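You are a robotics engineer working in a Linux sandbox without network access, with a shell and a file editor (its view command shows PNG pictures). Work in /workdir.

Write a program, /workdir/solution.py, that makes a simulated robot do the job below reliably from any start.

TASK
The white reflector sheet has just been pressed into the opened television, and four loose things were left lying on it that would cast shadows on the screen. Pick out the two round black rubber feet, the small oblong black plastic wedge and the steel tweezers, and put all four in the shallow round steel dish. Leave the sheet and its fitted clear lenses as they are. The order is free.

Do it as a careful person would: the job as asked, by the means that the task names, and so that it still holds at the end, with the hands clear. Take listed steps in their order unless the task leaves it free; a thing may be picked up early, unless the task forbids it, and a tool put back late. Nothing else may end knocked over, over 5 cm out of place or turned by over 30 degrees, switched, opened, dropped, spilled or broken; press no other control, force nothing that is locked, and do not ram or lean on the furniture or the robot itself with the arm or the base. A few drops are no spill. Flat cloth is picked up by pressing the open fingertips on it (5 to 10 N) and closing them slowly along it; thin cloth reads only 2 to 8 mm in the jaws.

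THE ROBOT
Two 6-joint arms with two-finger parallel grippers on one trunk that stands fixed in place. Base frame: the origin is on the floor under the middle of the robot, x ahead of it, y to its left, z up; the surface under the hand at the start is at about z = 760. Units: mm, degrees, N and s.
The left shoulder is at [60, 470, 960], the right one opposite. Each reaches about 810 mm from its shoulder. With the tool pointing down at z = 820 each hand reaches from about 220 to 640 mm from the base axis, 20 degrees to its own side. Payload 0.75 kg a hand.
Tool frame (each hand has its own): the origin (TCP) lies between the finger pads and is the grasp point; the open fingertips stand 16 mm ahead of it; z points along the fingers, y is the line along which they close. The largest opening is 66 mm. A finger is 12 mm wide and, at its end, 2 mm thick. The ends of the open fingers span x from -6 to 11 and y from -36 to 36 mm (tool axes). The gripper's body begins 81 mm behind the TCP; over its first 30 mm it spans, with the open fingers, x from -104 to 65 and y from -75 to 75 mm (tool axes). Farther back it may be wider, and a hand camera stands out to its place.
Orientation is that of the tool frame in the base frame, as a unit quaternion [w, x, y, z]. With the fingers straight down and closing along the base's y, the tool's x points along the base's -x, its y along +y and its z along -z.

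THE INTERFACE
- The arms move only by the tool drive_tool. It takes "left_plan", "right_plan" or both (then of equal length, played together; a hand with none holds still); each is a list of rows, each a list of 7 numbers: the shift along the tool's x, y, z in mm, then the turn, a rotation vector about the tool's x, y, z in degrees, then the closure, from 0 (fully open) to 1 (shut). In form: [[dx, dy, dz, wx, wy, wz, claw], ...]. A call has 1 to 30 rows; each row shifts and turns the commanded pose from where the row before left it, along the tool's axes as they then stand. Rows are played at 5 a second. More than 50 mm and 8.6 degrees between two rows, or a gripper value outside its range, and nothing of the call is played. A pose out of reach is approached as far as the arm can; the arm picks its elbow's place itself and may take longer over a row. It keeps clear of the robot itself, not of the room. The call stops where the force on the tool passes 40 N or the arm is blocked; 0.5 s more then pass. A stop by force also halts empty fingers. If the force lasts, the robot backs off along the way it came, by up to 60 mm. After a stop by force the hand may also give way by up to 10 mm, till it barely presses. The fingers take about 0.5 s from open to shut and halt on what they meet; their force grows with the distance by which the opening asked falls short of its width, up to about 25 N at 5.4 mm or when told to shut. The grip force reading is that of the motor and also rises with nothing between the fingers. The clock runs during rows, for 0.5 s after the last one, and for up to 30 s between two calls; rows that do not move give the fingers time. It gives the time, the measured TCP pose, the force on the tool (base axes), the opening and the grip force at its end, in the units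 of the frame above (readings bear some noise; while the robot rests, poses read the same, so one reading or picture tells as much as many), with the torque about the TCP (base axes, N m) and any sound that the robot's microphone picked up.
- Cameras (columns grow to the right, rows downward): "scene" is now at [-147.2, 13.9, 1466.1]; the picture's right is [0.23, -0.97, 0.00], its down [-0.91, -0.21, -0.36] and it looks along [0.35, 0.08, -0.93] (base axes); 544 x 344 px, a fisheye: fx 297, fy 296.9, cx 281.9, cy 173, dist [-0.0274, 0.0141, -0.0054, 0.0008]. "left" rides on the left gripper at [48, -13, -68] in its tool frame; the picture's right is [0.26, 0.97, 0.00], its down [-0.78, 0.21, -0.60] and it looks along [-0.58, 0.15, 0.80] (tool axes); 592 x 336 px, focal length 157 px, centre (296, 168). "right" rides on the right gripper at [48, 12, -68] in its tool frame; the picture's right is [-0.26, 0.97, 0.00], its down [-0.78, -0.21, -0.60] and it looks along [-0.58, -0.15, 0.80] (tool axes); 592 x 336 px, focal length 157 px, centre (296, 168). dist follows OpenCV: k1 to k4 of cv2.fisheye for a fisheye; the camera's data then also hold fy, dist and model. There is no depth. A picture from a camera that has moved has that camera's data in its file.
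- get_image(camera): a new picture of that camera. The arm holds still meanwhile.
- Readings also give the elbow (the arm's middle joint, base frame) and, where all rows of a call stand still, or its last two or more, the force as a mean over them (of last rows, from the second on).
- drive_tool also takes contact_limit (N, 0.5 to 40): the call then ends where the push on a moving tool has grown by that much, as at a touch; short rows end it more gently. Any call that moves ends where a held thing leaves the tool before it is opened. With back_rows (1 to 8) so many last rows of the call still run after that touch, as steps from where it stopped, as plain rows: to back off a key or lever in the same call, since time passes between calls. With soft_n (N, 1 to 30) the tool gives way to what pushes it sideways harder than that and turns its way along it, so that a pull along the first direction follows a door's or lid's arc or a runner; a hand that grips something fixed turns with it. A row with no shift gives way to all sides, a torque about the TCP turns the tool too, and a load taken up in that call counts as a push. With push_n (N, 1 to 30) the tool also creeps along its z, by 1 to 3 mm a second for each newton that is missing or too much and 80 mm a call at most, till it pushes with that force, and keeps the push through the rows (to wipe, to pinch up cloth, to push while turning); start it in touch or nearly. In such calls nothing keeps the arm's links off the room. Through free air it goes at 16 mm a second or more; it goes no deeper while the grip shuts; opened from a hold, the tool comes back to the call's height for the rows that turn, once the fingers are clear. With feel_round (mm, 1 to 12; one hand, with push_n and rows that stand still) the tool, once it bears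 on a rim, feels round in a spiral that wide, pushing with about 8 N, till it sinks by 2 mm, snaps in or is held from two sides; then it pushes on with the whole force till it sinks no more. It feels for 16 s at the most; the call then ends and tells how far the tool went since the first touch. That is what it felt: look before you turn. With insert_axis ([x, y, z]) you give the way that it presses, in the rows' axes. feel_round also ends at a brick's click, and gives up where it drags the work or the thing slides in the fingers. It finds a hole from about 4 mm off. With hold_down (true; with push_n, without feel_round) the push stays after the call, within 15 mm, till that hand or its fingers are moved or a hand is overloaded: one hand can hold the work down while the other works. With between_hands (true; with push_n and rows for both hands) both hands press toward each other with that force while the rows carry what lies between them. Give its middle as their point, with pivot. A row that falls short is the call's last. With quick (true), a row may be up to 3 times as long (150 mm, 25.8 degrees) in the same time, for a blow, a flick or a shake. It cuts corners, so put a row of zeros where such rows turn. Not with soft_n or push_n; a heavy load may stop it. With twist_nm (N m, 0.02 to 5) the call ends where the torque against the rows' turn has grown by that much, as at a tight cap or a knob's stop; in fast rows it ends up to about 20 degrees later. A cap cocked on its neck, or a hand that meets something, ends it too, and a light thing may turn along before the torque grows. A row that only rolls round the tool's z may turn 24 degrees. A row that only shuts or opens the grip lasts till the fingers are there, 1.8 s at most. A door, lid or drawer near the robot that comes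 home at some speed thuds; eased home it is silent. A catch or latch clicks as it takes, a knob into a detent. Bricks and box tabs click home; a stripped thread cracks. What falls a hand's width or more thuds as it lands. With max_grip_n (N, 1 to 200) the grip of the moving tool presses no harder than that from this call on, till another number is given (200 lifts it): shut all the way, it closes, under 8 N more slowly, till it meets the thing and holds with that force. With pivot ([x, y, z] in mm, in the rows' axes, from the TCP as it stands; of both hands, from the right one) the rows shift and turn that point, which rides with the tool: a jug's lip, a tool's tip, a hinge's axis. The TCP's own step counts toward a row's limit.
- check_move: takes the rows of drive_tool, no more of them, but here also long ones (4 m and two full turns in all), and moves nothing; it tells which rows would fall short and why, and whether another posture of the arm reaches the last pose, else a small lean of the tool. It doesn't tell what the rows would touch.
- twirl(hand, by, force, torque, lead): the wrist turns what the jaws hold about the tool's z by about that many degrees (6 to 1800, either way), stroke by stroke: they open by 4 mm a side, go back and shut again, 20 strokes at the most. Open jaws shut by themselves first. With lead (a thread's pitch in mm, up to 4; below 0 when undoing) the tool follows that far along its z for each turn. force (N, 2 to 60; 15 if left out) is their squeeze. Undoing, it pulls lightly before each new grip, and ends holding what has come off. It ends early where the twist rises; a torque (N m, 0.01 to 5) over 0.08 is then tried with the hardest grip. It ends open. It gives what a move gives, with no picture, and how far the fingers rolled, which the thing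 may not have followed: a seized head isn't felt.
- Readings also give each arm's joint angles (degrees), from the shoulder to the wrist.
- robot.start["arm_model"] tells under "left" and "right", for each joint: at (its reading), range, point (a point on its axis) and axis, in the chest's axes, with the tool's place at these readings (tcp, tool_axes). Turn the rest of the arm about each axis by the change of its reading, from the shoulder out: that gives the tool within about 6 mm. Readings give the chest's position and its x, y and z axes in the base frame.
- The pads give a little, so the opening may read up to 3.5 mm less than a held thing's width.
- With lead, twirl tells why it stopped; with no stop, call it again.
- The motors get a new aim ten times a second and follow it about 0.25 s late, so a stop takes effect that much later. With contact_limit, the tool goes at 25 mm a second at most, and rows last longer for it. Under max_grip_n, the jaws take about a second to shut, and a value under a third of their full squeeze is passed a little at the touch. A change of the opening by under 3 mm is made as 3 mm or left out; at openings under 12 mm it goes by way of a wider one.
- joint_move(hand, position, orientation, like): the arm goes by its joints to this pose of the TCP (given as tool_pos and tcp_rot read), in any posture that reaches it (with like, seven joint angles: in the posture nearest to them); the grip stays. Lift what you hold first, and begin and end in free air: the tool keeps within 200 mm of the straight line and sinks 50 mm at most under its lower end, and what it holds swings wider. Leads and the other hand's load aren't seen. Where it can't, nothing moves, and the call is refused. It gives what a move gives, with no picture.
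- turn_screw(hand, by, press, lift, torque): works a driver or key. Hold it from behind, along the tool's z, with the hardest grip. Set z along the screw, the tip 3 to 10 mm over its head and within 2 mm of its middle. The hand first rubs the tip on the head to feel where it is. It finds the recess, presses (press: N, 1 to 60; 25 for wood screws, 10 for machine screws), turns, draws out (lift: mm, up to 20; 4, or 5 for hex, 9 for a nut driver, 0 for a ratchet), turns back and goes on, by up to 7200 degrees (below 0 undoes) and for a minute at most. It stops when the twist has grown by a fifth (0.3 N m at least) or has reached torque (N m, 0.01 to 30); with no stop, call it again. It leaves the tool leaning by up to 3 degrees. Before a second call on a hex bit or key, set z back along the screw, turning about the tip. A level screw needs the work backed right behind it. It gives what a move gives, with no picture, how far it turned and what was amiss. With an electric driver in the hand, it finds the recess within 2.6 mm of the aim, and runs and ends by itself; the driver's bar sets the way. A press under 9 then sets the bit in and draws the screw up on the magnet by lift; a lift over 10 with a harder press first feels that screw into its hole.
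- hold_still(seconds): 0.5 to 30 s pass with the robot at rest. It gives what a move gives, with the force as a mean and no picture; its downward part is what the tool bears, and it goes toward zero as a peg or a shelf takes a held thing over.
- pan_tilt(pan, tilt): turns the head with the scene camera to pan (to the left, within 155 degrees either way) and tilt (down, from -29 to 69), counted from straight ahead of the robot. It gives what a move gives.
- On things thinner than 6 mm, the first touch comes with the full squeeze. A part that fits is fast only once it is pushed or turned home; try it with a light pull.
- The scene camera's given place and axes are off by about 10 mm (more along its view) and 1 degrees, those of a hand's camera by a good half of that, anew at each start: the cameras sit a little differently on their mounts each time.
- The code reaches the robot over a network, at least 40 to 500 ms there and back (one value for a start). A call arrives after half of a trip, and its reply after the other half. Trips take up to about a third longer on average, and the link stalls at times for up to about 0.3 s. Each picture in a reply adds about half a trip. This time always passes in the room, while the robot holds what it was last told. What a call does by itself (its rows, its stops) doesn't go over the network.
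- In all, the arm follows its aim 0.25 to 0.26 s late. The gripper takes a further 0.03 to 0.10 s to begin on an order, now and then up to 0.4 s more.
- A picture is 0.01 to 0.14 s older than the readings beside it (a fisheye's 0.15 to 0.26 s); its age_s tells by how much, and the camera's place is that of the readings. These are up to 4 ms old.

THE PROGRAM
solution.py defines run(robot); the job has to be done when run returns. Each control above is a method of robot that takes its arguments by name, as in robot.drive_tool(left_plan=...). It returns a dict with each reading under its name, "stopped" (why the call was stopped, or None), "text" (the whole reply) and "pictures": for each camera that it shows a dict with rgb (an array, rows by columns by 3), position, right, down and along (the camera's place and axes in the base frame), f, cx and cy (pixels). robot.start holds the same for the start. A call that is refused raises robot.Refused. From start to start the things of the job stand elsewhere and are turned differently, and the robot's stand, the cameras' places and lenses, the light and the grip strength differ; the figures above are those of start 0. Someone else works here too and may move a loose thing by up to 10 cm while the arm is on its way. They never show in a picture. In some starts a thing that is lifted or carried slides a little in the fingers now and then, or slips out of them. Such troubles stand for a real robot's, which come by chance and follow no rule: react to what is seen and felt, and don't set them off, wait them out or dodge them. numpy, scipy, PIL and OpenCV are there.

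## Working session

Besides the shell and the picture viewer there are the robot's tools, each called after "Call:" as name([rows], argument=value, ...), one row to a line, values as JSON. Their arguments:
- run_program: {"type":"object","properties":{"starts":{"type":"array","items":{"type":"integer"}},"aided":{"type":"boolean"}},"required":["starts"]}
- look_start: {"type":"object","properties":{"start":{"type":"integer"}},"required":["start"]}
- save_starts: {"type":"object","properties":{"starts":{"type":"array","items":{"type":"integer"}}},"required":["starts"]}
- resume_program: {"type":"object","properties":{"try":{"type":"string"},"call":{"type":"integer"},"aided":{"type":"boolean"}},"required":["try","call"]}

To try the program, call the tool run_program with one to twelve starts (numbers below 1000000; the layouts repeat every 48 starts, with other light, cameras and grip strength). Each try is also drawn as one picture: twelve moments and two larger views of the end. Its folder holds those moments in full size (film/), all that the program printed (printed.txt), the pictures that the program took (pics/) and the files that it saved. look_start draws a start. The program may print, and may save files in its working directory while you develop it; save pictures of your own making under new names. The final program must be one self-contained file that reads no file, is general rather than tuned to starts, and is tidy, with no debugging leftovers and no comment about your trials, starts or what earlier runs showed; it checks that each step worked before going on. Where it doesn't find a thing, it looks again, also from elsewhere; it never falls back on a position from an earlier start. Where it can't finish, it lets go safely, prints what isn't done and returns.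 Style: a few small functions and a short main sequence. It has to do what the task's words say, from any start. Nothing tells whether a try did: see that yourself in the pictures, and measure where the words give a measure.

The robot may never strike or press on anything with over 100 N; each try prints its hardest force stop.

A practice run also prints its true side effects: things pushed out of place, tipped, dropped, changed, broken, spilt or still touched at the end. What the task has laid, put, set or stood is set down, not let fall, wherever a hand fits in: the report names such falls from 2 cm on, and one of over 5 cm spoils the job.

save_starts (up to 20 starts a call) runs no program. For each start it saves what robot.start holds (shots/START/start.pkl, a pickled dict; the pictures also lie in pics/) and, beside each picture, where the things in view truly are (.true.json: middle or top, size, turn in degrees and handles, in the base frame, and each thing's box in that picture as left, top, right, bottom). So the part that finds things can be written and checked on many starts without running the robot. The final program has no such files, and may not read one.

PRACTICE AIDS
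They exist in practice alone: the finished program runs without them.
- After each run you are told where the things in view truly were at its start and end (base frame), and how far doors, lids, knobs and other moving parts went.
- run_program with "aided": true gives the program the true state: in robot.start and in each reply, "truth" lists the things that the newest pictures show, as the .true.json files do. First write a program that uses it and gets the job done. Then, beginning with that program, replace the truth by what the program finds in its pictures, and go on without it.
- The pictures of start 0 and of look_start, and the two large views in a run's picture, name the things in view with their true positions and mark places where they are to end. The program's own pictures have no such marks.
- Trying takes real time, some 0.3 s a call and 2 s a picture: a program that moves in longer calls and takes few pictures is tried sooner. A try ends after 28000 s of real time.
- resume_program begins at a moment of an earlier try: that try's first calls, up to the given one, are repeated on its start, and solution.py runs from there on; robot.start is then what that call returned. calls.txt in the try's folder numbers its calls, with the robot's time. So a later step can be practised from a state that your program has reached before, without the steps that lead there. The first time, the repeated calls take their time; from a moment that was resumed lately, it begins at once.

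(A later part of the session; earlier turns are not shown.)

Call:
run_program(starts=[1,2,5], aided=true)

```text
start 1: the program ran to its end; ended at 538 s after 436 calls; force stops 0; side effects: none; picture: runs/025_start1/film.png
truly, at the start (base frame, mm): black plastic wedge middle [441.0, -50.0, 776.0], turned -82.0 degrees; steel screw dish middle [431.0, -352.0, 774.0], turned -123.0 degrees; rubber foot middle [450.0, -1.0, 776.0], turned -90.0 degrees; rubber foot middle [450.0, 40.0, 775.0], turned -89.0 degrees; steel tweezers middle [439.0, 92.0, 773.0], turned -4.0 degrees; sprung leg of the steel tweezers middle [438.0, 92.0, 776.0], turned to 3.4 degrees (shut 0.0, open 4.0); white reflector sheet middle [451.0, 199.0, 782.0], its own corners [[251.0, 548.0, 809.0], [251.0, -148.0, 809.0], [652.0, -148.0, 808.0], [652.0, 548.0, 808.0]], 100% lying open; opened television middle [450.0, 198.0, 788.0], turned -90.0 degrees; red probe of the LED tester middle [600.0, -273.0, 766.0], turned -98.0 degrees; heart pattern blanket middle [635.0, 93.0, 761.0], its own corners [[260.0, 583.0, 761.0], [260.0, -365.0, 761.0], [1010.0, -365.0, 761.0], [1010.0, 432.0, 761.0]], 100% lying open; black probe of the LED tester middle [630.0, -273.0, 766.0], turned -98.0 degrees
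truly, at the end (base frame, mm): black plastic wedge middle [428.0, -373.0, 770.0], turned -162.0 degrees; steel screw dish middle [432.0, -347.0, 774.0], turned -123.0 degrees; rubber foot middle [444.0, -335.0, 770.0], turned 173.0 degrees; steel tweezers middle [453.0, -341.0, 784.0], turned 19.0 degrees; white reflector sheet middle [452.0, 199.0, 782.0], its own corners [[252.0, 547.0, 808.0], [252.0, -148.0, 808.0], [653.0, -148.0, 809.0], [653.0, 548.0, 809.0]], 100% lying open; opened television middle [450.0, 198.0, 788.0], turned -90.0 degrees; black lead of the multimeter middle [399.0, 588.0, 746.0]; red probe of the multimeter middle [423.0, 604.0, 764.0], turned 0.0 degrees; red lead of the multimeter middle [439.0, 589.0, 758.0]; red probe of the LED tester middle [600.0, -272.0, 766.0], turned -98.0 degrees; black probe of the LED tester middle [629.0, -272.0, 766.0], turned -98.0 degrees
truly, parts that move: sprung leg of the steel tweezers turns from 0 (shut) to 4 (open) degrees: 3.4 at the start, 3.2 to 3.6 on the way, 3.3 at the end; top drawer of the chest slides from 0 (shut) to 380 (open) mm: 0 at the start, 0 to 0 on the way, 0 at the end; red rocker switch of the LED tester turns from -12 (shut) to 12 (open) degrees: -12 at the start, -12 to -12 on the way, -12 at the end
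dropped wedge 45 [ 438. -122.  851.]
Trying again: slip
dropped foot 45 [ 444. -122.  854.]
Trying again: slip
Trying again: the right hand does not hold the foot
dropped foot 8 [ 439. -160.  854.]
Trying again: slip
dropped tweezers 45 [ 387. -122.  853.]
Trying again: slip
Not done: the dish shows 2 of the 3 black things, and the tweezers.

start 2: the program ran to its end; ended at 470 s after 408 calls; force stops 0; side effects: tweezers was dropped, not set down; steel tweezers was let fall 7 cm into its place; picture: runs/025_start2/film.png
truly, at the start (base frame, mm): black plastic wedge middle [442.0, -50.0, 777.0], turned -82.0 degrees; steel screw dish middle [366.0, -301.0, 774.0], turned -99.0 degrees; rubber foot middle [450.0, 0.0, 776.0], turned -90.0 degrees; rubber foot middle [450.0, 40.0, 775.0], turned -88.0 degrees; steel tweezers middle [439.0, 92.0, 773.0], turned -4.0 degrees; red probe of the LED tester middle [600.0, -272.0, 766.0], turned -98.0 degrees; black probe of the LED tester middle [630.0, -272.0, 766.0], turned -98.0 degrees; sprung leg of the steel tweezers middle [438.0, 92.0, 776.0], turned to 3.4 degrees (shut 0.0, open 4.0); white reflector sheet middle [451.0, 199.0, 782.0], its own corners [[251.0, 548.0, 809.0], [251.0, -148.0, 809.0], [652.0, -148.0, 808.0], [652.0, 548.0, 808.0]], 100% lying open; opened television middle [450.0, 198.0, 788.0], turned -90.0 degrees
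truly, at the end (base frame, mm): black plastic wedge middle [351.0, -301.0, 770.0], turned -152.0 degrees; steel screw dish middle [373.0, -310.0, 774.0], turned -99.0 degrees; rubber foot middle [375.0, -323.0, 770.0], turned -113.0 degrees; rubber foot middle [383.0, -292.0, 770.0], turned -165.0 degrees; steel tweezers middle [382.0, -183.0, 763.0], turned 8.0 degrees; sprung leg of the steel tweezers middle [382.0, -183.0, 767.0], turned to 3.4 degrees (shut 0.0, open 4.0); white reflector sheet middle [452.0, 200.0, 782.0], its own corners [[252.0, 549.0, 808.0], [252.0, -147.0, 808.0], [653.0, -146.0, 809.0], [652.0, 549.0, 809.0]], 100% lying open; opened television middle [450.0, 199.0, 788.0], turned -90.0 degrees; black lead of the multimeter middle [399.0, 588.0, 746.0]; red lead of the multimeter middle [439.0, 589.0, 758.0]; red probe of the LED tester middle [599.0, -272.0, 766.0], turned -98.0 degrees; black probe of the LED tester middle [628.0, -272.0, 766.0], turned -99.0 degrees
truly, parts that move: sprung leg of the steel tweezers turns from 0 (shut) to 4 (open) degrees: 3.4 at the start, 3.3 to 3.4 on the way, 3.4 at the end; top drawer of the chest slides from 0 (shut) to 380 (open) mm: 0 at the start, 0 to 0 on the way, 0 at the end; second drawer of the chest slides from 0 (shut) to 380 (open) mm: 0 at the start, 0 to 0 on the way, 0 at the end
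dropped wedge 8 [ 408. -159.  853.]
Trying again: slip
dropped foot -15 [ 396. -182.  858.]
Trying again: slip
dropped wedge 65 [ 400. -102.  856.]
Trying again: slip
dropped tweezers -15 [ 371. -182.  859.]
Trying again: slip
Trying again: the tweezers is not where it was
Trying again: the tweezers is not where it was
Trying again: the tweezers is not where it was
Trying again: the tweezers is not where it was
Trying again: the tweezers is not where it was
Trying again: the tweezers is not where it was
Not done: the dish shows 3 of the 3 black things, and no tweezers.

start 5: the program ran to its end; ended at 361 s after 299 calls; force stops 0; side effects: black wedge was dropped, not set down; black plastic wedge was let fall 8 cm into its place; picture: runs/025_start5/film.png
truly, at the start (base frame, mm): black plastic wedge middle [441.0, -50.0, 776.0], turned -84.0 degrees; steel screw dish middle [390.0, -222.0, 774.0], turned -4.0 degrees; rubber foot middle [450.0, 40.0, 775.0], turned -89.0 degrees; steel tweezers middle [439.0, 92.0, 773.0], turned -4.0 degrees; sprung leg of the steel tweezers middle [438.0, 92.0, 776.0], turned to 3.4 degrees (shut 0.0, open 4.0); white reflector sheet middle [451.0, 199.0, 782.0], its own corners [[251.0, 548.0, 809.0], [251.0, -148.0, 809.0], [652.0, -148.0, 808.0], [652.0, 548.0, 808.0]], 100% lying open; opened television middle [450.0, 198.0, 788.0], turned -90.0 degrees; heart pattern blanket middle [635.0, 93.0, 761.0], its own corners [[260.0, 583.0, 761.0], [260.0, -365.0, 761.0], [1010.0, -365.0, 761.0], [1010.0, 432.0, 761.0]], 100% lying open; red probe of the LED tester middle [600.0, -273.0, 766.0], turned -98.0 degrees; black probe of the LED tester middle [630.0, -273.0, 766.0], turned -98.0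 degrees
truly, at the end (base frame, mm): black plastic wedge middle [387.0, -242.0, 770.0], turned 22.0 degrees; steel screw dish middle [389.0, -225.0, 774.0], turned -6.0 degrees; rubber foot middle [403.0, -215.0, 770.0], turned 179.0 degrees; rubber foot middle [392.0, -197.0, 770.0], turned -105.0 degrees; steel tweezers middle [411.0, -220.0, 784.0], turned 24.0 degrees; sprung leg of the steel tweezers middle [412.0, -220.0, 781.0], turned to 3.3 degrees (shut 0.0, open 4.0); white reflector sheet middle [452.0, 200.0, 782.0], its own corners [[251.0, 549.0, 809.0], [252.0, -147.0, 808.0], [652.0, -146.0, 809.0], [652.0, 549.0, 808.0]], 100% lying open; opened television middle [450.0, 199.0, 788.0], turned -90.0 degrees; black lead of the multimeter middle [399.0, 588.0, 746.0]; red probe of the multimeter middle [423.0, 604.0, 764.0], turned 0.0 degrees; red lead of the multimeter middle [439.0, 589.0, 758.0]; red probe of the LED tester middle [600.0, -273.0, 766.0], turned -98.0 degrees; black probe of the LED tester middle [630.0, -273.0, 766.0], turned -98.0 degrees
truly, parts that move: sprung leg of the steel tweezers turns from 0 (shut) to 4 (open) degrees: 3.4 at the start, 2.5 to 3.6 on the way, 3.3 at the end; top drawer of the chest slides from 0 (shut) to 380 (open) mm: 0 at the start, 0 to 0 on the way, 0 at the end
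dropped wedge -15 [ 407. -182.  852.]
Trying again: slip
dropped foot 25 [ 419. -142.  851.]
Trying again: slip
Trying again: the right hand does not hold the foot
dropped foot -30 [ 400. -197.  853.]
Trying again: slip
dropped tweezers 8 [ 387. -159.  854.]
Trying again: slip
All four things lie in the dish.
```

```bash
cd /workdir; cat dev/lg.py dev/mq.py; python dev/lg.py 025_start1 | head -150
```

```text
import sys,pickle,numpy as np
sys.path.insert(0,'dev')
from scipy.spatial.transform import Rotation as Rot
np.set_printoptions(precision=1,suppress=True,linewidth=250)
SH={'black plastic wedge':'W','rubber foot':'F','steel tweezers':'T','steel screw dish':'D'}
def show(run,a=0,b=9999):
    st,L=pickle.load(open(f'runs/{run}/log.pkl','rb'))
    for i,(name,stack,kw,r,s) in enumerate(L):
        if not a<=i<=b: continue
        tag='/'.join(x for x in stack if x not in('step','drive'))
        if name=='drive_tool':
            h=s['name'];p=np.array(r[h+'_tool_pos']);rows=np.array(kw[h+'_plan'])
            nxt=next((x[4] for x in L[i+1:] if x[4] and x[4]['name']==h),s)
            q=r[h+'_tcp_rot'];R=Rot.from_quat([*q[1:],q[0]]).as_matrix()
            print(i,'%.0f'%r['time'],h[0],tag,p,'lag',p-nxt['aim'],'r',Rot.from_matrix(R@nxt['aim_axes'].T).as_rotvec(degrees=True),'F',np.array(r[h+'_force']),'g',r[h+'_finger_gap'],(r['stopped'] or '')[:50], r.get('sound') or '')
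        elif name=='get_image':
            print(i,'PIC',kw['camera'],tag,s and '%.1f'%s['sheet_z'],' '.join(SH[t['name']]+str([round(x) for x in t['centre']]).replace(' ','') for t in r.get('truth',[]) if t['name'] in SH))
        else: print(i,name,kw)
if __name__=='__main__': show(sys.argv[1],*map(int,sys.argv[2:]))
import sys,pickle,numpy as np,cv2
# mq.py cols scale run:idx...
cols,scale=int(sys.argv[1]),float(sys.argv[2]);ims=[];C={}
for a in sys.argv[3:]:
    run,i=a.split(':');i=int(i)
    if run not in C: C[run]=pickle.load(open(f'runs/{run}/log.pkl','rb'))[1]
    L=C[run]
    while L[i][0]!='get_image': i+=1
    p=list(L[i][3]['pictures'].values())[0]['rgb'][...,::-1]
    im=cv2.resize(p[90:230,200:450],(592,336),interpolation=cv2.INTER_CUBIC) if L[i][2]['camera']=='scene' else p
    o=cv2.resize(im,None,fx=scale,fy=scale,interpolation=cv2.INTER_CUBIC);cv2.putText(o,f'{run[-2:]}:{i} '+'/'.join(L[i][1][1:4]),(3,14),0,.5,(0,160,0),2);ims.append(o)
while len(ims)%cols: ims.append(0*ims[0])
cv2.imwrite('dev/m.png',np.vstack([np.hstack(ims[i:i+cols]) for i in range(0,len(ims),cols)]))
0 pan_tilt {'pan': -5, 'tilt': 55}
1 4 l survey/clear_hands/clear/park/go [301.7 377.8 998.9] lag [ 0.8 -1.8 -3.6] r [-0.5  0.3 -0.1] F [10.3 -5.3  4.8] g 65.9  
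2 5 r survey/clear_hands/clear/park/go [ 332.7 -326.2  998.8] lag [ 1.8  3.3 -3.7] r [-0.1  0.8 -0.1] F [14.4  9.1  3.3] g 65.9  
3 PIC scene survey None W[441,-50,776] D[431,-352,774] F[450,-1,776] F[450,40,775] T[439,92,773]
4 9 r survey/calibrate/go [421.4 -55.3 932. ] lag [ 2.6 -2.3  2.5] r [ 0.   0.  -0.3] F [-20.5 -24.1  -6.6] g 65.9  
5 PIC right survey/calibrate/look 772.0 W[441,-50,776] D[431,-352,774] F[450,-1,776] F[450,40,775] T[439,92,773]
6 10 r survey/calibrate/go [374.4 -49.  867.7] lag [  2.3  -3.2 -16.8] r [-1.6  1.   0.1] F [17.  23.7 -1.2] g 65.9  
7 PIC right survey/calibrate/look 772.0 W[441,-50,776] D[431,-352,774] F[450,-1,776] F[450,40,775] T[439,92,773]
8 12 r survey/calibrate/go [ 430.8 -100.4  868.6] lag [ -2.   -2.4 -15.9] r [-1.3  1.3 -0. ] F [ 0.4  1.7 -6.8] g 65.9  
9 PIC right survey/calibrate/look 772.0 W[441,-50,776] D[431,-352,774] F[450,-1,776] F[450,40,775] T[439,92,773]
10 14 r survey/calibrate/go [ 376.8 -103.3  870.9] lag [  0.4  -1.1 -13.6] r [-1.2  1.1  0.1] F [16.4 18.3 -2.6] g 65.9  
11 PIC right survey/calibrate/look 772.0 W[441,-50,776] D[431,-352,774] F[450,-1,776] F[450,40,775] T[439,92,773]
12 15 r survey/calibrate/go [411.8 -61.7 857.8] lag [-0.4 -1.1  3.3] r [0.  0.  0.1] F [-17.2 -20.6  -0.6] g 65.9  
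13 PIC right survey/calibrate/look 772.0 W[441,-50,776] D[431,-352,774] F[450,-1,776] F[450,40,775] T[439,92,773]
14 19 r survey/survey/clear_hands/clear/park/go [ 333.2 -328.3 1000.5] lag [ 2.3  1.2 -2. ] r [0.1 0.4 0.1] F [13.5  8.9  2.4] g 65.9  
15 PIC scene survey/survey None W[441,-50,776] D[431,-352,774] F[450,-1,776] F[450,40,775] T[439,92,773]
16 21 r check_dish/hover_over_dish/views_round/go [ 431.  -340.1  876. ] lag [-2.9  2.6  2.2] r [0.3 0.1 0.5] F [-14.5  -4.7   1.3] g 65.9  
17 PIC right check_dish/hover_over_dish/views_round/look 771.3 W[441,-50,776] D[431,-352,774] F[450,-1,776] F[450,40,775] T[439,92,773]
18 25 r move/pick/sight/views_round/go [441.9 -46.4 876.1] lag [ 1.2 -1.6  2.2] r [-0.3 -0.1 -0.2] F [-21.4 -24.5  -2.1] g 65.9  
19 PIC right move/pick/sight/views_round/look 771.3 W[441,-50,776] D[431,-352,774] F[450,-1,776] F[450,40,775] T[439,92,773]
20 27 r move/pick/go [444.5 -42.8 850.4] lag [4.5 0.8 6.5] r [ 0.2 -0.5 -0.4] F [3.5 2.4 5.4] g 65.9  
21 PIC right move/pick/follow/look 771.3 W[441,-50,776] D[431,-352,774] F[450,-1,776] F[450,40,775] T[439,92,773]
22 28 r move/pick/straddle/lower [442.  -41.4 827.2] lag [5.7 2.6 8.3] r [ 0.2 -0.7  0.1] F [5.2 5.6 5.3] g 32.0  
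23 29 r move/pick/straddle/lower [439.5 -42.6 813.1] lag [4.9 2.8 7.3] r [ 0.4 -0.7  0.2] F [4.7 5.  5.4] g 32.0  
24 30 r move/pick/straddle/lower [438.3 -44.  805.7] lag [3.4 1.9 4.5] r [-0.  -0.4  0.1] F [ -8.  -10.4   2.5] g 32.0  
25 PIC right move/pick/straddle/follow/look 771.3 W[441,-50,776] D[431,-352,774] F[450,-1,776] F[450,40,775] T[439,92,773]
26 31 r move/pick/straddle/lower [439.2 -42.6 802.9] lag [2.8 2.3 6. ] r [ 0.3 -0.6  0.3] F [5.1 6.3 4.3] g 32.0  
27 32 r move/pick/straddle/lower [439.5 -42.1 801.6] lag [2.3 3.  7.7] r [ 0.6 -0.8  0.5] F [4.2 5.2 5.4] g 32.0  
28 33 r move/pick/straddle/lower [437.9 -44.3 794.2] lag [0.2 1.5 3.3] r [ 0.1 -0.3  0.7] F [-15.8 -15.5   2.2] g 32.0  
29 35 r move/pick/straddle/touch [439.2 -43.4 788.7] lag [ 1.5  2.4 10. ] r [ 0.3 -0.4  0.5] F [-6.2 -6.3  8.3] g 32.0  
30 37 r move/pick/straddle/touch [439.3 -43.5 788.6] lag [ 1.6  2.3 10. ] r [ 0.3 -0.4  0.5] F [-16.1 -17.7   6.5] g 32.0  
31 38 r move/pick/straddle/touch [439.4 -43.5 788.5] lag [1.7 2.3 6.9] r [ 0.3 -0.4  0.5] F [3.6 3.2 4.9] g 32.0  
32 PIC right move/pick/straddle/follow/look 772.4 W[443,-49,775] D[431,-352,774] F[451,1,775] F[451,41,775] T[440,93,773]
33 40 r move/pick/fingers [439.7 -43.2 789. ] lag [2.  2.6 7.4] r [ 0.3 -0.6  0.3] F [5.9 7.2 7.3] g 8.5  
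34 41 r move/pick/rise [440.6 -43.  794.7] lag [ -3.6  -4.6 -21.9] r [-2.1  1.5  0.3] F [ 2.3  2.6 -8.4] g 8.3  
35 43 r move/pick/rise [441.7 -41.7 862.8] lag [ -2.5  -3.3 -22.6] r [-2.2  1.6  0.3] F [-3.  -3.5 -9.2] g 8.3  
36 44 r move/put_in_dish/go [ 437.  -119.4  862. ] lag [ -2.    0.8 -12.9] r [-1.3  1.2  0.7] F [19.7 17.6 -3.5] g 8.3  
37 45 r move/put_in_dish/go [ 438.4 -121.   862.4] lag [ -2.9  -0.3 -12.5] r [-1.3  1.2  0.3] F [ 7.3  7.2 -4.8] g 8.3  
38 47 r move/put_in_dish/fingers [ 438.6 -121.2  862.7] lag [ -2.7  -0.5 -12.2] r [-1.3  1.2  0.3] F [12.  11.7 -3.5] g 35.4  
39 49 r move/put_in_dish/fingers [ 438.7 -121.2  863.2] lag [ -2.6  -0.5 -11.7] r [-1.3  1.2  0.3] F [ 6.5  5.7 -3.8] g 0.0  
40 50 r survey/clear_hands/clear/let_go/fingers [ 438.9 -121.2  863.6] lag [ -2.4  -0.5 -11.3] r [-1.3  1.2  0.3] F [ 8.4  8.2 -3.9] g 9.9  
41 53 r survey/clear_hands/clear/park/go [ 333.7 -325.1 1000.1] lag [ 2.8  4.4 -2.4] r [0.1 0.4 0.7] F [13.7  7.9  1.9] g 65.9  
42 PIC scene survey None W[438,-42,777] D[431,-352,774] F[451,0,776] F[452,41,775] T[440,93,773]
43 56 r check_dish/hover_over_dish/views_round/go [ 428.  -350.1  878. ] lag [-3.   0.6  3.1] r [0.3 0.1 0.6] F [-14.7  -4.2   1. ] g 65.9  
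44 PIC right check_dish/hover_over_dish/views_round/look 772.4 W[438,-42,777] D[431,-352,774] F[451,0,776] F[452,41,775] T[440,93,773]
45 60 r move/pick/sight/views_round/go [439.2 -38.8 879.6] lag [ 0.8 -1.7  4.7] r [ 0.1 -0.4 -0.4] F [-21.6 -24.   -2.7] g 65.9  
46 PIC right move/pick/sight/views_round/look 772.4 W[438,-42,777] D[431,-352,774] F[451,0,776] F[452,41,775] T[440,93,773]
47 61 r move/pick/go [440.7 -35.3 854.8] lag [2.7 1.4 9.9] r [ 0.2 -0.6 -0.2] F [5.7 4.9 5.8] g 65.9  
48 PIC right move/pick/follow/look 772.4 W[438,-42,777] D[431,-352,774] F[451,0,776] F[452,41,775] T[440,93,773]
49 62 r move/pick/straddle/lower [438.2 -36.8 829. ] lag [2.5 1.  9.1] r [ 0.4 -0.7  0.1] F [5.5 5.2 5.5] g 32.0  
50 63 r move/pick/straddle/lower [436.9 -38.2 812.5] lag [ 1.5 -0.5  6. ] r [ 0.  -0.3  0.1] F [-12.6 -14.7   1.3] g 32.0  
51 64 r move/pick/straddle/lower [436.4 -38.3 808. ] lag [ 0.2 -1.9  5. ] r [-0.3 -0.   0.2] F [-14.9 -16.7   2.6] g 32.0  
52 65 r move/pick/straddle/lower [438.2 -36.2 805. ] lag [ 0.7 -1.2  5. ] r [-0.1 -0.2  0.2] F [-11.7 -13.    3.5] g 32.0  
53 PIC right move/pick/straddle/follow/look 772.4 W[438,-42,777] D[431,-352,774] F[451,0,776] F[452,41,775] T[440,93,773]
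54 66 r move/pick/straddle/lower [438.8 -35.5 800.5] lag [ 1.2 -0.8  3.8] r [-0.2 -0.   0.4] F [-19.5 -21.9   1.8] g 32.0  
55 68 r move/pick/straddle/touch [439.4 -34.2 791.1] lag [ 1.8  0.5 10. ] r [-0.  -0.2  0.3] F [-10.9 -12.7   3.2] g 32.0  
56 70 r move/pick/straddle/touch [440.8 -32.6 789.6] lag [ 3.2  2.1 10. ] r [ 0.4 -0.6  0.3] F [-8.7 -9.9 11.3] g 32.2  
57 72 r move/pick/straddle/touch [440.7 -32.8 789.6] lag [ 3.1  1.9 10. ] r [ 0.3 -0.5  0.3] F [-2.8 -1.9  7.2] g 32.2  
58 73 r move/pick/straddle/touch [440.4 -33.  789.7] lag [2.8 1.7 7.1] r [ 0.3 -0.5  0.3] F [-2.  -1.6  5.8] g 32.0  
59 PIC right move/pick/straddle/follow/look 773.5 W[438,-42,776] D[431,-352,774] F[452,0,776] F[452,42,775] T[440,93,773]
60 75 r move/pick/fingers [438.2 -32.1 789.6] lag [0.6 2.6 7. ] r [ 0.2 -0.1  0.3] F [-11.7 -12.4   3.3] g 8.0  
61 76 r move/pick/rise [439.7 -31.  798.3] lag [ -4.3  -3.7 -19.8] r [-2.1  1.7  0.3] F [10.1 12.1 -6.5] g 8.0  
62 78 r move/pick/rise [441.5 -29.7 863.9] lag [ -2.5  -2.4 -20.6] r [-2.2  1.7  0. ] F [-1.9 -2.3 -8.9] g 8.0  
63 81 r move/put_in_dish/put_in_dish/go [ 436.2 -367.5  855.9] lag [-1.8  3.3 -5.1] r [0.1 1.2 0.3] F [16.9  4.4 -3.5] g 7.8  
64 82 r move/put_in_dish/put_in_dish/lower [ 441.6 -369.   852.1] lag [2.  4.5 9.4] r [ 0.6 -0.4  0.1] F [5.  1.9 7. ] g 7.8  
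65 83 r move/put_in_dish/put_in_dish/lower [ 439.6 -371.4  837.8] lag [ 3.1  3.7 10.9] r [ 0.5 -0.9  0.3] F [3.6 0.6 5.3] g 7.8  
66 84 r move/put_in_dish/put_in_dish/lower [ 438.1 -371.8  830.7] lag [ 3.1  2.8 11. ] r [ 0.5 -0.6  0.2] F [1.4 0.4 7. ] g 7.8  
67 85 r move/put_in_dish/put_in_dish/lower [ 438.9 -371.2  827.3] lag [ 4.1  2.7 10.7] r [ 0.6 -0.8  0. ] F [4.3 0.3 7.3] g 7.8  
68 86 r move/put_in_dish/put_in_dish/lower [ 438.5 -371.3  824. ] lag [ 4.5  2.3 10.4] r [ 0.6 -0.9 -0.1] F [ 3.8 -0.1  6.9] g 7.8  
69 PIC right move/put_in_dish/put_in_dish/look 773.5 W[428,-375,811] D[431,-352,774] F[452,41,775] T[440,93,773]
70 87 r move/put_in_dish/put_in_dish/set_down/lower [ 439.2 -371.   807.2] lag [ 4.9  3.  11.8] r [ 0.5 -1.  -0.1] F [4.1 0.7 6.6] g 7.8  
71 88 r move/put_in_dish/put_in_dish/set_down/lower [ 438.9 -371.1  798.1] lag [ 4.9  3.6 10.8] r [ 0.5 -1.1 -0.2] F [ 5.2 -0.1  6.1] g 7.8  
72 89 r move/put_in_dish/put_in_dish/set_down/lower [ 438.6 -371.   794.1] lag [4.6 4.3 9.8] r [ 0.5 -1.  -0.1] F [-1.1  0.   4.5] g 7.8  
73 91 r move/put_in_dish/put_in_dish/set_down/touch [ 435.7 -371.5  787.4] lag [ 1.7  3.8 10. ] r [ 0.2 -0.  -0.2] F [-5.9 -1.1  5.3] g 7.8  
74 92 r move/put_in_dish/put_in_dish/set_down/touch [ 436.4 -371.4  783. ] lag [ 2.4  3.9 10. ] r [ 0.3 -0.2 -0.2] F [-4.8 -0.1  7. ] g 7.8  
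75 94 r move/put_in_dish/put_in_dish/set_down/touch [ 437.3 -371.1  782.5] lag [ 3.3  4.2 10. ] r [ 0.4 -0.5 -0.2] F [-2.8 -1.1  8.5] g 7.8  
76 96 r move/put_in_dish/put_in_dish/set_down/touch [ 437.2 -371.2  782.3] lag [ 3.2  4.1 10. ] r [ 0.4 -0.5 -0.2] F [-1.1  0.3  8.5] g 7.8  
77 97 r move/put_in_dish/put_in_dish/set_down/touch [ 437.2 -371.3  782.3] lag [3.2 4.  7. ] r [ 0.4 -0.5 -0.2] F [0.  0.  6.1] g 7.8  
78 99 r move/put_in_dish/put_in_dish/let_go/fingers [ 437.2 -371.6  782.1] lag [3.2 3.7 6.8] r [ 0.5 -0.5 -0.1] F [4.3 1.4 4.6] g 17.9  
79 100 r move/put_in_dish/put_in_dish/let_go/rise [ 441.4 -370.3  792. ] lag [-2.8  2.4 -7.2] r [0.2 1.6 0. ] F [11.4  3.4 -7.9] g 17.9  
80 102 r move/put_in_dish/put_in_dish/let_go/rise [ 439.  -371.   862.3] lag [-5.2  1.7 -9.6] r [0.2 1.7 0.3] F [ -1.9  -0.3 -10.6] g 17.9  
81 104 r survey/clear_hands/clear/park/go [ 333.  -329.9  995.4] lag [ 2.1 -0.4 -7.1] r [-0.5  1.4 -0.1] F [ 0.6 -1.1 -9.8] g 65.9  
82 PIC scene survey None W[426,-375,770] D[430,-348,774] F[452,41,775] T[440,93,773]
83 106 r check_dish/hover_over_dish/views_round/go [ 428.  -350.4  881.4] lag [-4.   0.3  5.4] r [ 0.3 -0.   0.4] F [-15.5  -4.3   0.3] g 65.9  
84 PIC right check_dish/hover_over_dish/views_round/look 773.5 W[426,-375,770] D[430,-348,774] F[452,0,776] F[452,41,775] T[440,93,773]
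85 111 r move/pick/sight/views_round/go [451.4  -0.4 880.2] lag [ 2.  -3.1  4.3] r [-0.1  0.  -0.3] F [-20.6 -24.3  -2.6] g 65.9  
86 PIC right move/pick/sight/views_round/look 773.5 W[426,-375,770] D[430,-348,774] F[452,0,776] F[452,41,775] T[440,93,773]
87 112 r move/pick/go [454.3   3.3 856. ] lag [ 3.2  1.5 10.1] r [ 0.4 -0.4  0.1] F [4.5 6.  5.4] g 65.9  
88 PIC right move/pick/follow/look 773.5 W[426,-375,770] D[430,-348,774] F[452,0,776] F[452,41,775] T[440,93,773]
89 114 r move/pick/straddle/lower [452.8   0.3 831.7] lag [ 4.3 -0.3 10.8] r [-0.  -0.5  0.2] F [0.1 0.7 4.6] g 41.9  
90 115 r move/pick/straddle/lower [452.3   1.5 818.8] lag [ 5.2 -0.4 11.9] r [-0.  -0.6  0.2] F [3.8 3.2 5.5] g 41.9  
91 116 r move/pick/straddle/lower [451.8   2.2 811.8] lag [ 5.7  0.  11.2] r [-0.1 -0.7  0.3] F [4.5 3.3 5.8] g 41.9  
92 117 r move/pick/straddle/lower [450.7   1.6 806.8] lag [ 5.2 -0.3  9.2] r [-0.3 -0.5 -0.1] F [-2.7 -5.3  5. ] g 41.9  
93 PIC right move/pick/straddle/follow/look 773.5 W[426,-375,770] D[430,-348,774] F[452,0,776] F[452,41,775] T[440,93,773]
94 118 r move/pick/straddle/lower [451.    2.5 802.9] lag [ 4.4 -0.2  8.5] r [-0.4 -0.5 -0.2] F [-3.9 -4.8  4.9] g 41.9  
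95 119 r move/pick/straddle/lower [448.5   2.9 797.8] lag [1.1 0.2 6.4] r [-0.4  0.2  0.1] F [ -9.9 -11.8   4. ] g 41.9  
96 121 r move/pick/straddle/touch [450.4   5.1 791.5] lag [ 3.   2.4 10. ] r [ 0.1 -0.3  0.1] F [-4.8 -4.9  8.7] g 41.9  
97 123 r move/pick/straddle/touch [450.5   5.1 791.5] lag [ 3.1  2.4 10. ] r [ 0.1 -0.3  0.1] F [-6.1 -7.7  6.9] g 41.9  
98 124 r move/pick/straddle/touch [450.2   4.8 791.5] lag [2.8 2.1 7. ] r [ 0.  -0.2  0.1] F [-6.6 -8.1  5.6] g 41.9  
99 PIC right move/pick/straddle/follow/look 774.6 W[426,-375,770] D[430,-348,774] F[453,0,775] F[452,41,775] T[441,93,773]
100 126 r move/pick/fingers [450.    5.3 791.7] lag [2.6 2.6 7.2] r [-0.1 -0.4  0.2] F [-4.9 -5.8  4.3] g 17.1  
101 127 r move/pick/rise [451.2   6.5 798.6] lag [ -2.3  -3.6 -23.5] r [-2.2  1.4  0.1] F [ 3.7  3.6 -8.5] g 17.0  
102 129 r move/pick/rise [450.7   6.2 867.3] lag [ -2.8  -3.9 -22.8] r [-2.4  1.5  0.2] F [-2.5 -3.7 -8.9] g 17.0  
103 131 r move/put_in_dish/go [ 442.8 -120.1  866.3] lag [ -0.2   1.4 -10.8] r [-1.3  1.3  0.5] F [17.4 17.  -2.5] g 17.0  
104 132 r move/put_in_dish/go [ 443.2 -121.8  866.7] lag [ -0.2   0.8 -10.4] r [-1.3  1.3  0.3] F [17.9 17.5 -3.3] g 17.0  
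105 133 r move/put_in_dish/fingers [ 443.5 -122.3  866.8] lag [  0.1   0.3 -10.3] r [-1.2  1.2  0.1] F [15.2 15.5 -2.2] g 35.0  
106 135 r move/put_in_dish/fingers [ 443.5 -122.3  866.8] lag [  0.1   0.3 -10.3] r [-1.3  1.1  0.1] F [15.7 13.6 -2.1] g 0.0  
107 137 r survey/clear_hands/clear/let_go/fingers [ 443.5 -122.4  866.9] lag [  0.1   0.2 -10.2] r [-1.3  1.1  0.1] F [14.3 13.1 -2.8] g 9.9  
108 139 r survey/clear_hands/clear/park/go [ 332.6 -326.4 1001.8] lag [ 1.7  3.1 -0.7] r [-0.   0.4  0.2] F [13.3  7.8  2. ] g 65.8  
109 PIC scene survey None W[426,-375,770] D[430,-348,774] F[444,-121,795] F[452,41,775] T[440,93,773]
110 142 r check_dish/hover_over_dish/views_round/go [ 425.7 -346.8  882.8] lag [-4.2  0.9  5.7] r [0.2 0.1 0.4] F [-15.3  -3.6   1. ] g 65.8  
111 PIC right check_dish/hover_over_dish/views_round/look 774.6 W[426,-375,770] D[430,-348,774] F[444,-121,795] F[452,41,775] T[440,93,773]
112 146 r move/pick/sight/views_round/go [ 458.8 -118.4  883.9] lag [-0.3 -0.5  6.8] r [-0.  -0.  -0.5] F [-19.3 -17.6  -2.9] g 65.8  
113 PIC right move/pick/sight/views_round/look 774.6 W[426,-375,770] D[430,-348,774] F[444,-121,795] F[452,41,775] T[440,93,773]
114 147 r move/pick/go [ 444.  -118.3  860.8] lag [ 0.8 -0.8 -6.4] r [-0.9  0.9 -0.2] F [17.  14.6 -1.5] g 65.8  
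115 PIC right move/pick/follow/look 774.6 W[426,-375,770] D[430,-348,774] F[444,-121,795] F[452,41,775] T[440,93,773]
116 149 r move/pick/straddle/lower [ 445.2 -116.   852.1] lag [2.8 0.9 4.1] r [-0.4  0.1 -0.2] F [9.9 8.4 2.3] g 47.8  
117 150 r move/pick/straddle/lower [ 444.7 -115.6  844.7] lag [ 4.3  2.7 10.7] r [ 0.2 -0.6 -0.2] F [5.4 3.7 5.6] g 47.8  
118 150 r move/pick/straddle/lower [ 442.8 -117.5  836.3] lag [ 4.1  2.6 11.8] r [ 0.3 -0.8  0.1] F [3.8 3.  6.2] g 47.8  
119 152 r move/pick/straddle/lower [ 441.7 -118.3  829.7] lag [3.2 2.1 9.7] r [ 0.1 -0.5  0.2] F [-1.2 -0.3  6.3] g 47.8  
120 PIC right move/pick/straddle/follow/look 774.6 W[426,-375,770] D[430,-348,774] F[444,-121,795] F[452,41,775] T[440,93,773]
121 153 r move/pick/straddle/lower [ 441.9 -117.6  826. ] lag [ 2.4  2.7 10.8] r [ 0.3 -0.6  0.4] F [0.4 0.7 4.9] g 47.8  
122 154 r move/pick/straddle/lower [ 442.5 -117.2  822.3] lag [ 2.2  3.6 10.1] r [ 0.5 -0.8  0.3] F [3.3 2.7 6.1] g 47.8  
123 156 r move/pick/straddle/touch [ 443.3 -116.9  813.6] lag [ 3.   3.9 10. ] r [ 0.5 -0.9  0.3] F [3.8 4.5 5.4] g 47.8  
124 158 r move/pick/straddle/touch [ 443.3 -116.8  810.9] lag [ 3.  4. 10.] r [ 0.6 -0.9  0.2] F [0.6 0.9 8.3] g 47.8  
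125 159 r move/pick/straddle/touch [ 443.2 -116.8  810.6] lag [ 2.9  4.  10. ] r [ 0.6 -0.9  0.2] F [-7.3 -5.9  7.2] g 47.8  
126 160 r move/pick/straddle/touch [ 442.7 -116.9  810.6] lag [2.4 3.9 7. ] r [ 0.5 -0.6  0.2] F [-12.1  -8.9   3.2] g 47.7  
127 PIC right move/pick/straddle/follow/look 774.6 W[426,-375,770] D[430,-348,774] F[444,-121,793] F[452,41,775] T[440,93,773]
128 163 r move/pick/fingers [ 441.2 -117.   810.9] lag [0.9 3.8 7.3] r [ 0.4 -0.4  0.2] F [-13.8 -11.1   4.4] g 33.3  
129 164 r move/pick/touch [ 441.5 -116.6  810. ] lag [ 1.2  4.2 10. ] r [ 0.4 -0.4  0.2] F [-10.5  -7.7   8.4] g 33.3  
130 166 r move/pick/touch [ 441.5 -116.3  810. ] lag [ 1.2  4.5 10. ] r [ 0.4 -0.4  0.2] F [-7.9 -6.7  7.7] g 33.1  
131 167 r move/pick/touch [ 441.2 -116.5  810.2] lag [0.9 4.3 7.2] r [ 0.4 -0.3  0.4] F [-14.5 -11.7   4.8] g 33.1  
132 169 r move/pick/fingers [ 441.4 -116.1  810.2] lag [1.1 4.7 7.2] r [ 0.4 -0.4  0.4] F [-3.2  0.5  6.8] g 18.9  
133 171 r move/pick/touch [ 442.2 -115.5  809.8] lag [ 1.9  5.3 10. ] r [ 0.6 -0.5  0.4] F [0.2 1.9 7.4] g 18.7  
134 173 r move/pick/touch [ 442.1 -115.5  809.5] lag [ 1.8  5.3 10. ] r [ 0.6 -0.5  0.4] F [-1.4  0.3  7.2] g 18.7  
135 174 r move/pick/touch [ 442.1 -115.5  809.4] lag [1.8 5.3 6.9] r [ 0.6 -0.5  0.4] F [-3.4 -0.6  5.4] g 18.7  
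136 176 r move/pick/fingers [ 442.7 -116.4  810.3] lag [2.4 4.4 7.8] r [ 0.4 -0.7  0. ] F [3.8 4.1 4.8] g 0.0  
137 178 r survey/clear_hands/clear/let_go/fingers [ 442.7 -116.1  810.6] lag [2.4 4.7 8.1] r [ 0.3 -0.8  0.2] F [-1.2 -1.8  0.7] g 9.9  
138 179 r survey/clear_hands/clear/let_go/rise [ 444.6 -115.2  819.1] lag [ -2.1  -0.3 -15.2] r [-1.4  1.3  0.3] F [17.6 17.1 -4.6] g 9.9  
139 181 r survey/clear_hands/clear/let_go/rise [ 443.6 -116.6  861.4] lag [ -3.1  -1.7 -19.5] r [-1.7  1.8  0.3] F [ -1.8  -1.  -10.3] g 9.9  
140 183 r survey/clear_hands/clear/park/go [ 335.4 -326.7 1003.4] lag [4.5 2.8 0.9] r [-0.   0.4  0.3] F [13.6  8.2  1.9] g 65.8  
141 PIC scene survey None W[426,-375,770] D[430,-348,774] F[441,-109,786] F[450,41,775] T[439,92,773]
142 186 r check_dish/hover_over_dish/views_round/go [ 428.8 -344.3  881. ] lag [-2.1  3.4  3.9] r [0.2 0.1 0.5] F [-15.3  -3.5   1.2] g 65.8  
143 PIC right check_dish/hover_over_dish/views_round/look 774.6 W[426,-375,770] D[430,-348,774] F[441,-109,786] F[450,41,775] T[439,92,773]
144 190 r move/pick/sight/views_round/go [ 451. -103.  882.] lag [1.6 0.6 4.9] r [-0.1 -0.1 -0.2] F [-19.4 -17.9  -1.6] g 65.8  
145 PIC right move/pick/sight/views_round/look 774.6 W[426,-375,770] D[430,-348,774] F[441,-109,786] F[450,41,775] T[439,92,773]
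146 191 r move/pick/go [ 445.4 -103.3  863.1] lag [5.1 1.3 5.3] r [-0.  -0.1  0.2] F [9.  6.4 4.4] g 65.8  
147 PIC right move/pick/follow/look 774.6 W[426,-375,770] D[430,-348,774] F[441,-109,786] F[450,41,775] T[439,92,773]
148 193 r move/pick/straddle/lower [ 441.5 -102.9  842.4] lag [5.2 2.4 9.6] r [ 0.2 -0.5  0.2] F [4.3 3.4 5.7] g 47.8  
149 194 r move/pick/straddle/lower [ 440.7 -103.7  828.6] lag [5.4 2.7 9.6] r [ 0.3 -0.7  0.3] F [5.1 4.1 5.2] g 47.8  Traceback (most recent call last):
  File "/workdir/dev/lg.py", line 19, in <module>
    if __name__=='__main__': show(sys.argv[1],*map(int,sys.argv[2:]))
                             ~~~~^^^^^^^^^^^^^^^^^^^^^^^^^^^^^^^^^^^^
  File "/workdir/dev/lg.py", line 15, in show
    print(i,'%.0f'%r['time'],h[0],tag,p,'lag',p-nxt['aim'],'r',Rot.from_matrix(R@nxt['aim_axes'].T).as_rotvec(degrees=True),'F',np.array(r[h+'_force']),'g',r[h+'_finger_gap'],(r['stopped'] or '')[:50], r.get('sound') or '')
    ~~~~~^^^^^^^^^^^^^^^^^^^^^^^^^^^^^^^^^^^^^^^^^^^^^^^^^^^^^^^^^^^^^^^^^^^^^^^^^^^^^^^^^^^^^^^^^^^^^^^^^^^^^^^^^^^^^^^^^^^^^^^^^^^^^^^^^^^^^^^^^^^^^^^^^^^^^^^^^^^^^^^^^^^^^^^^^^^^^^^^^^^^^^^^^^^^^^^^^^^^^^^^^^^^^^^^^^^^^^
BrokenPipeError: [Errno 32] Broken pipe
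```

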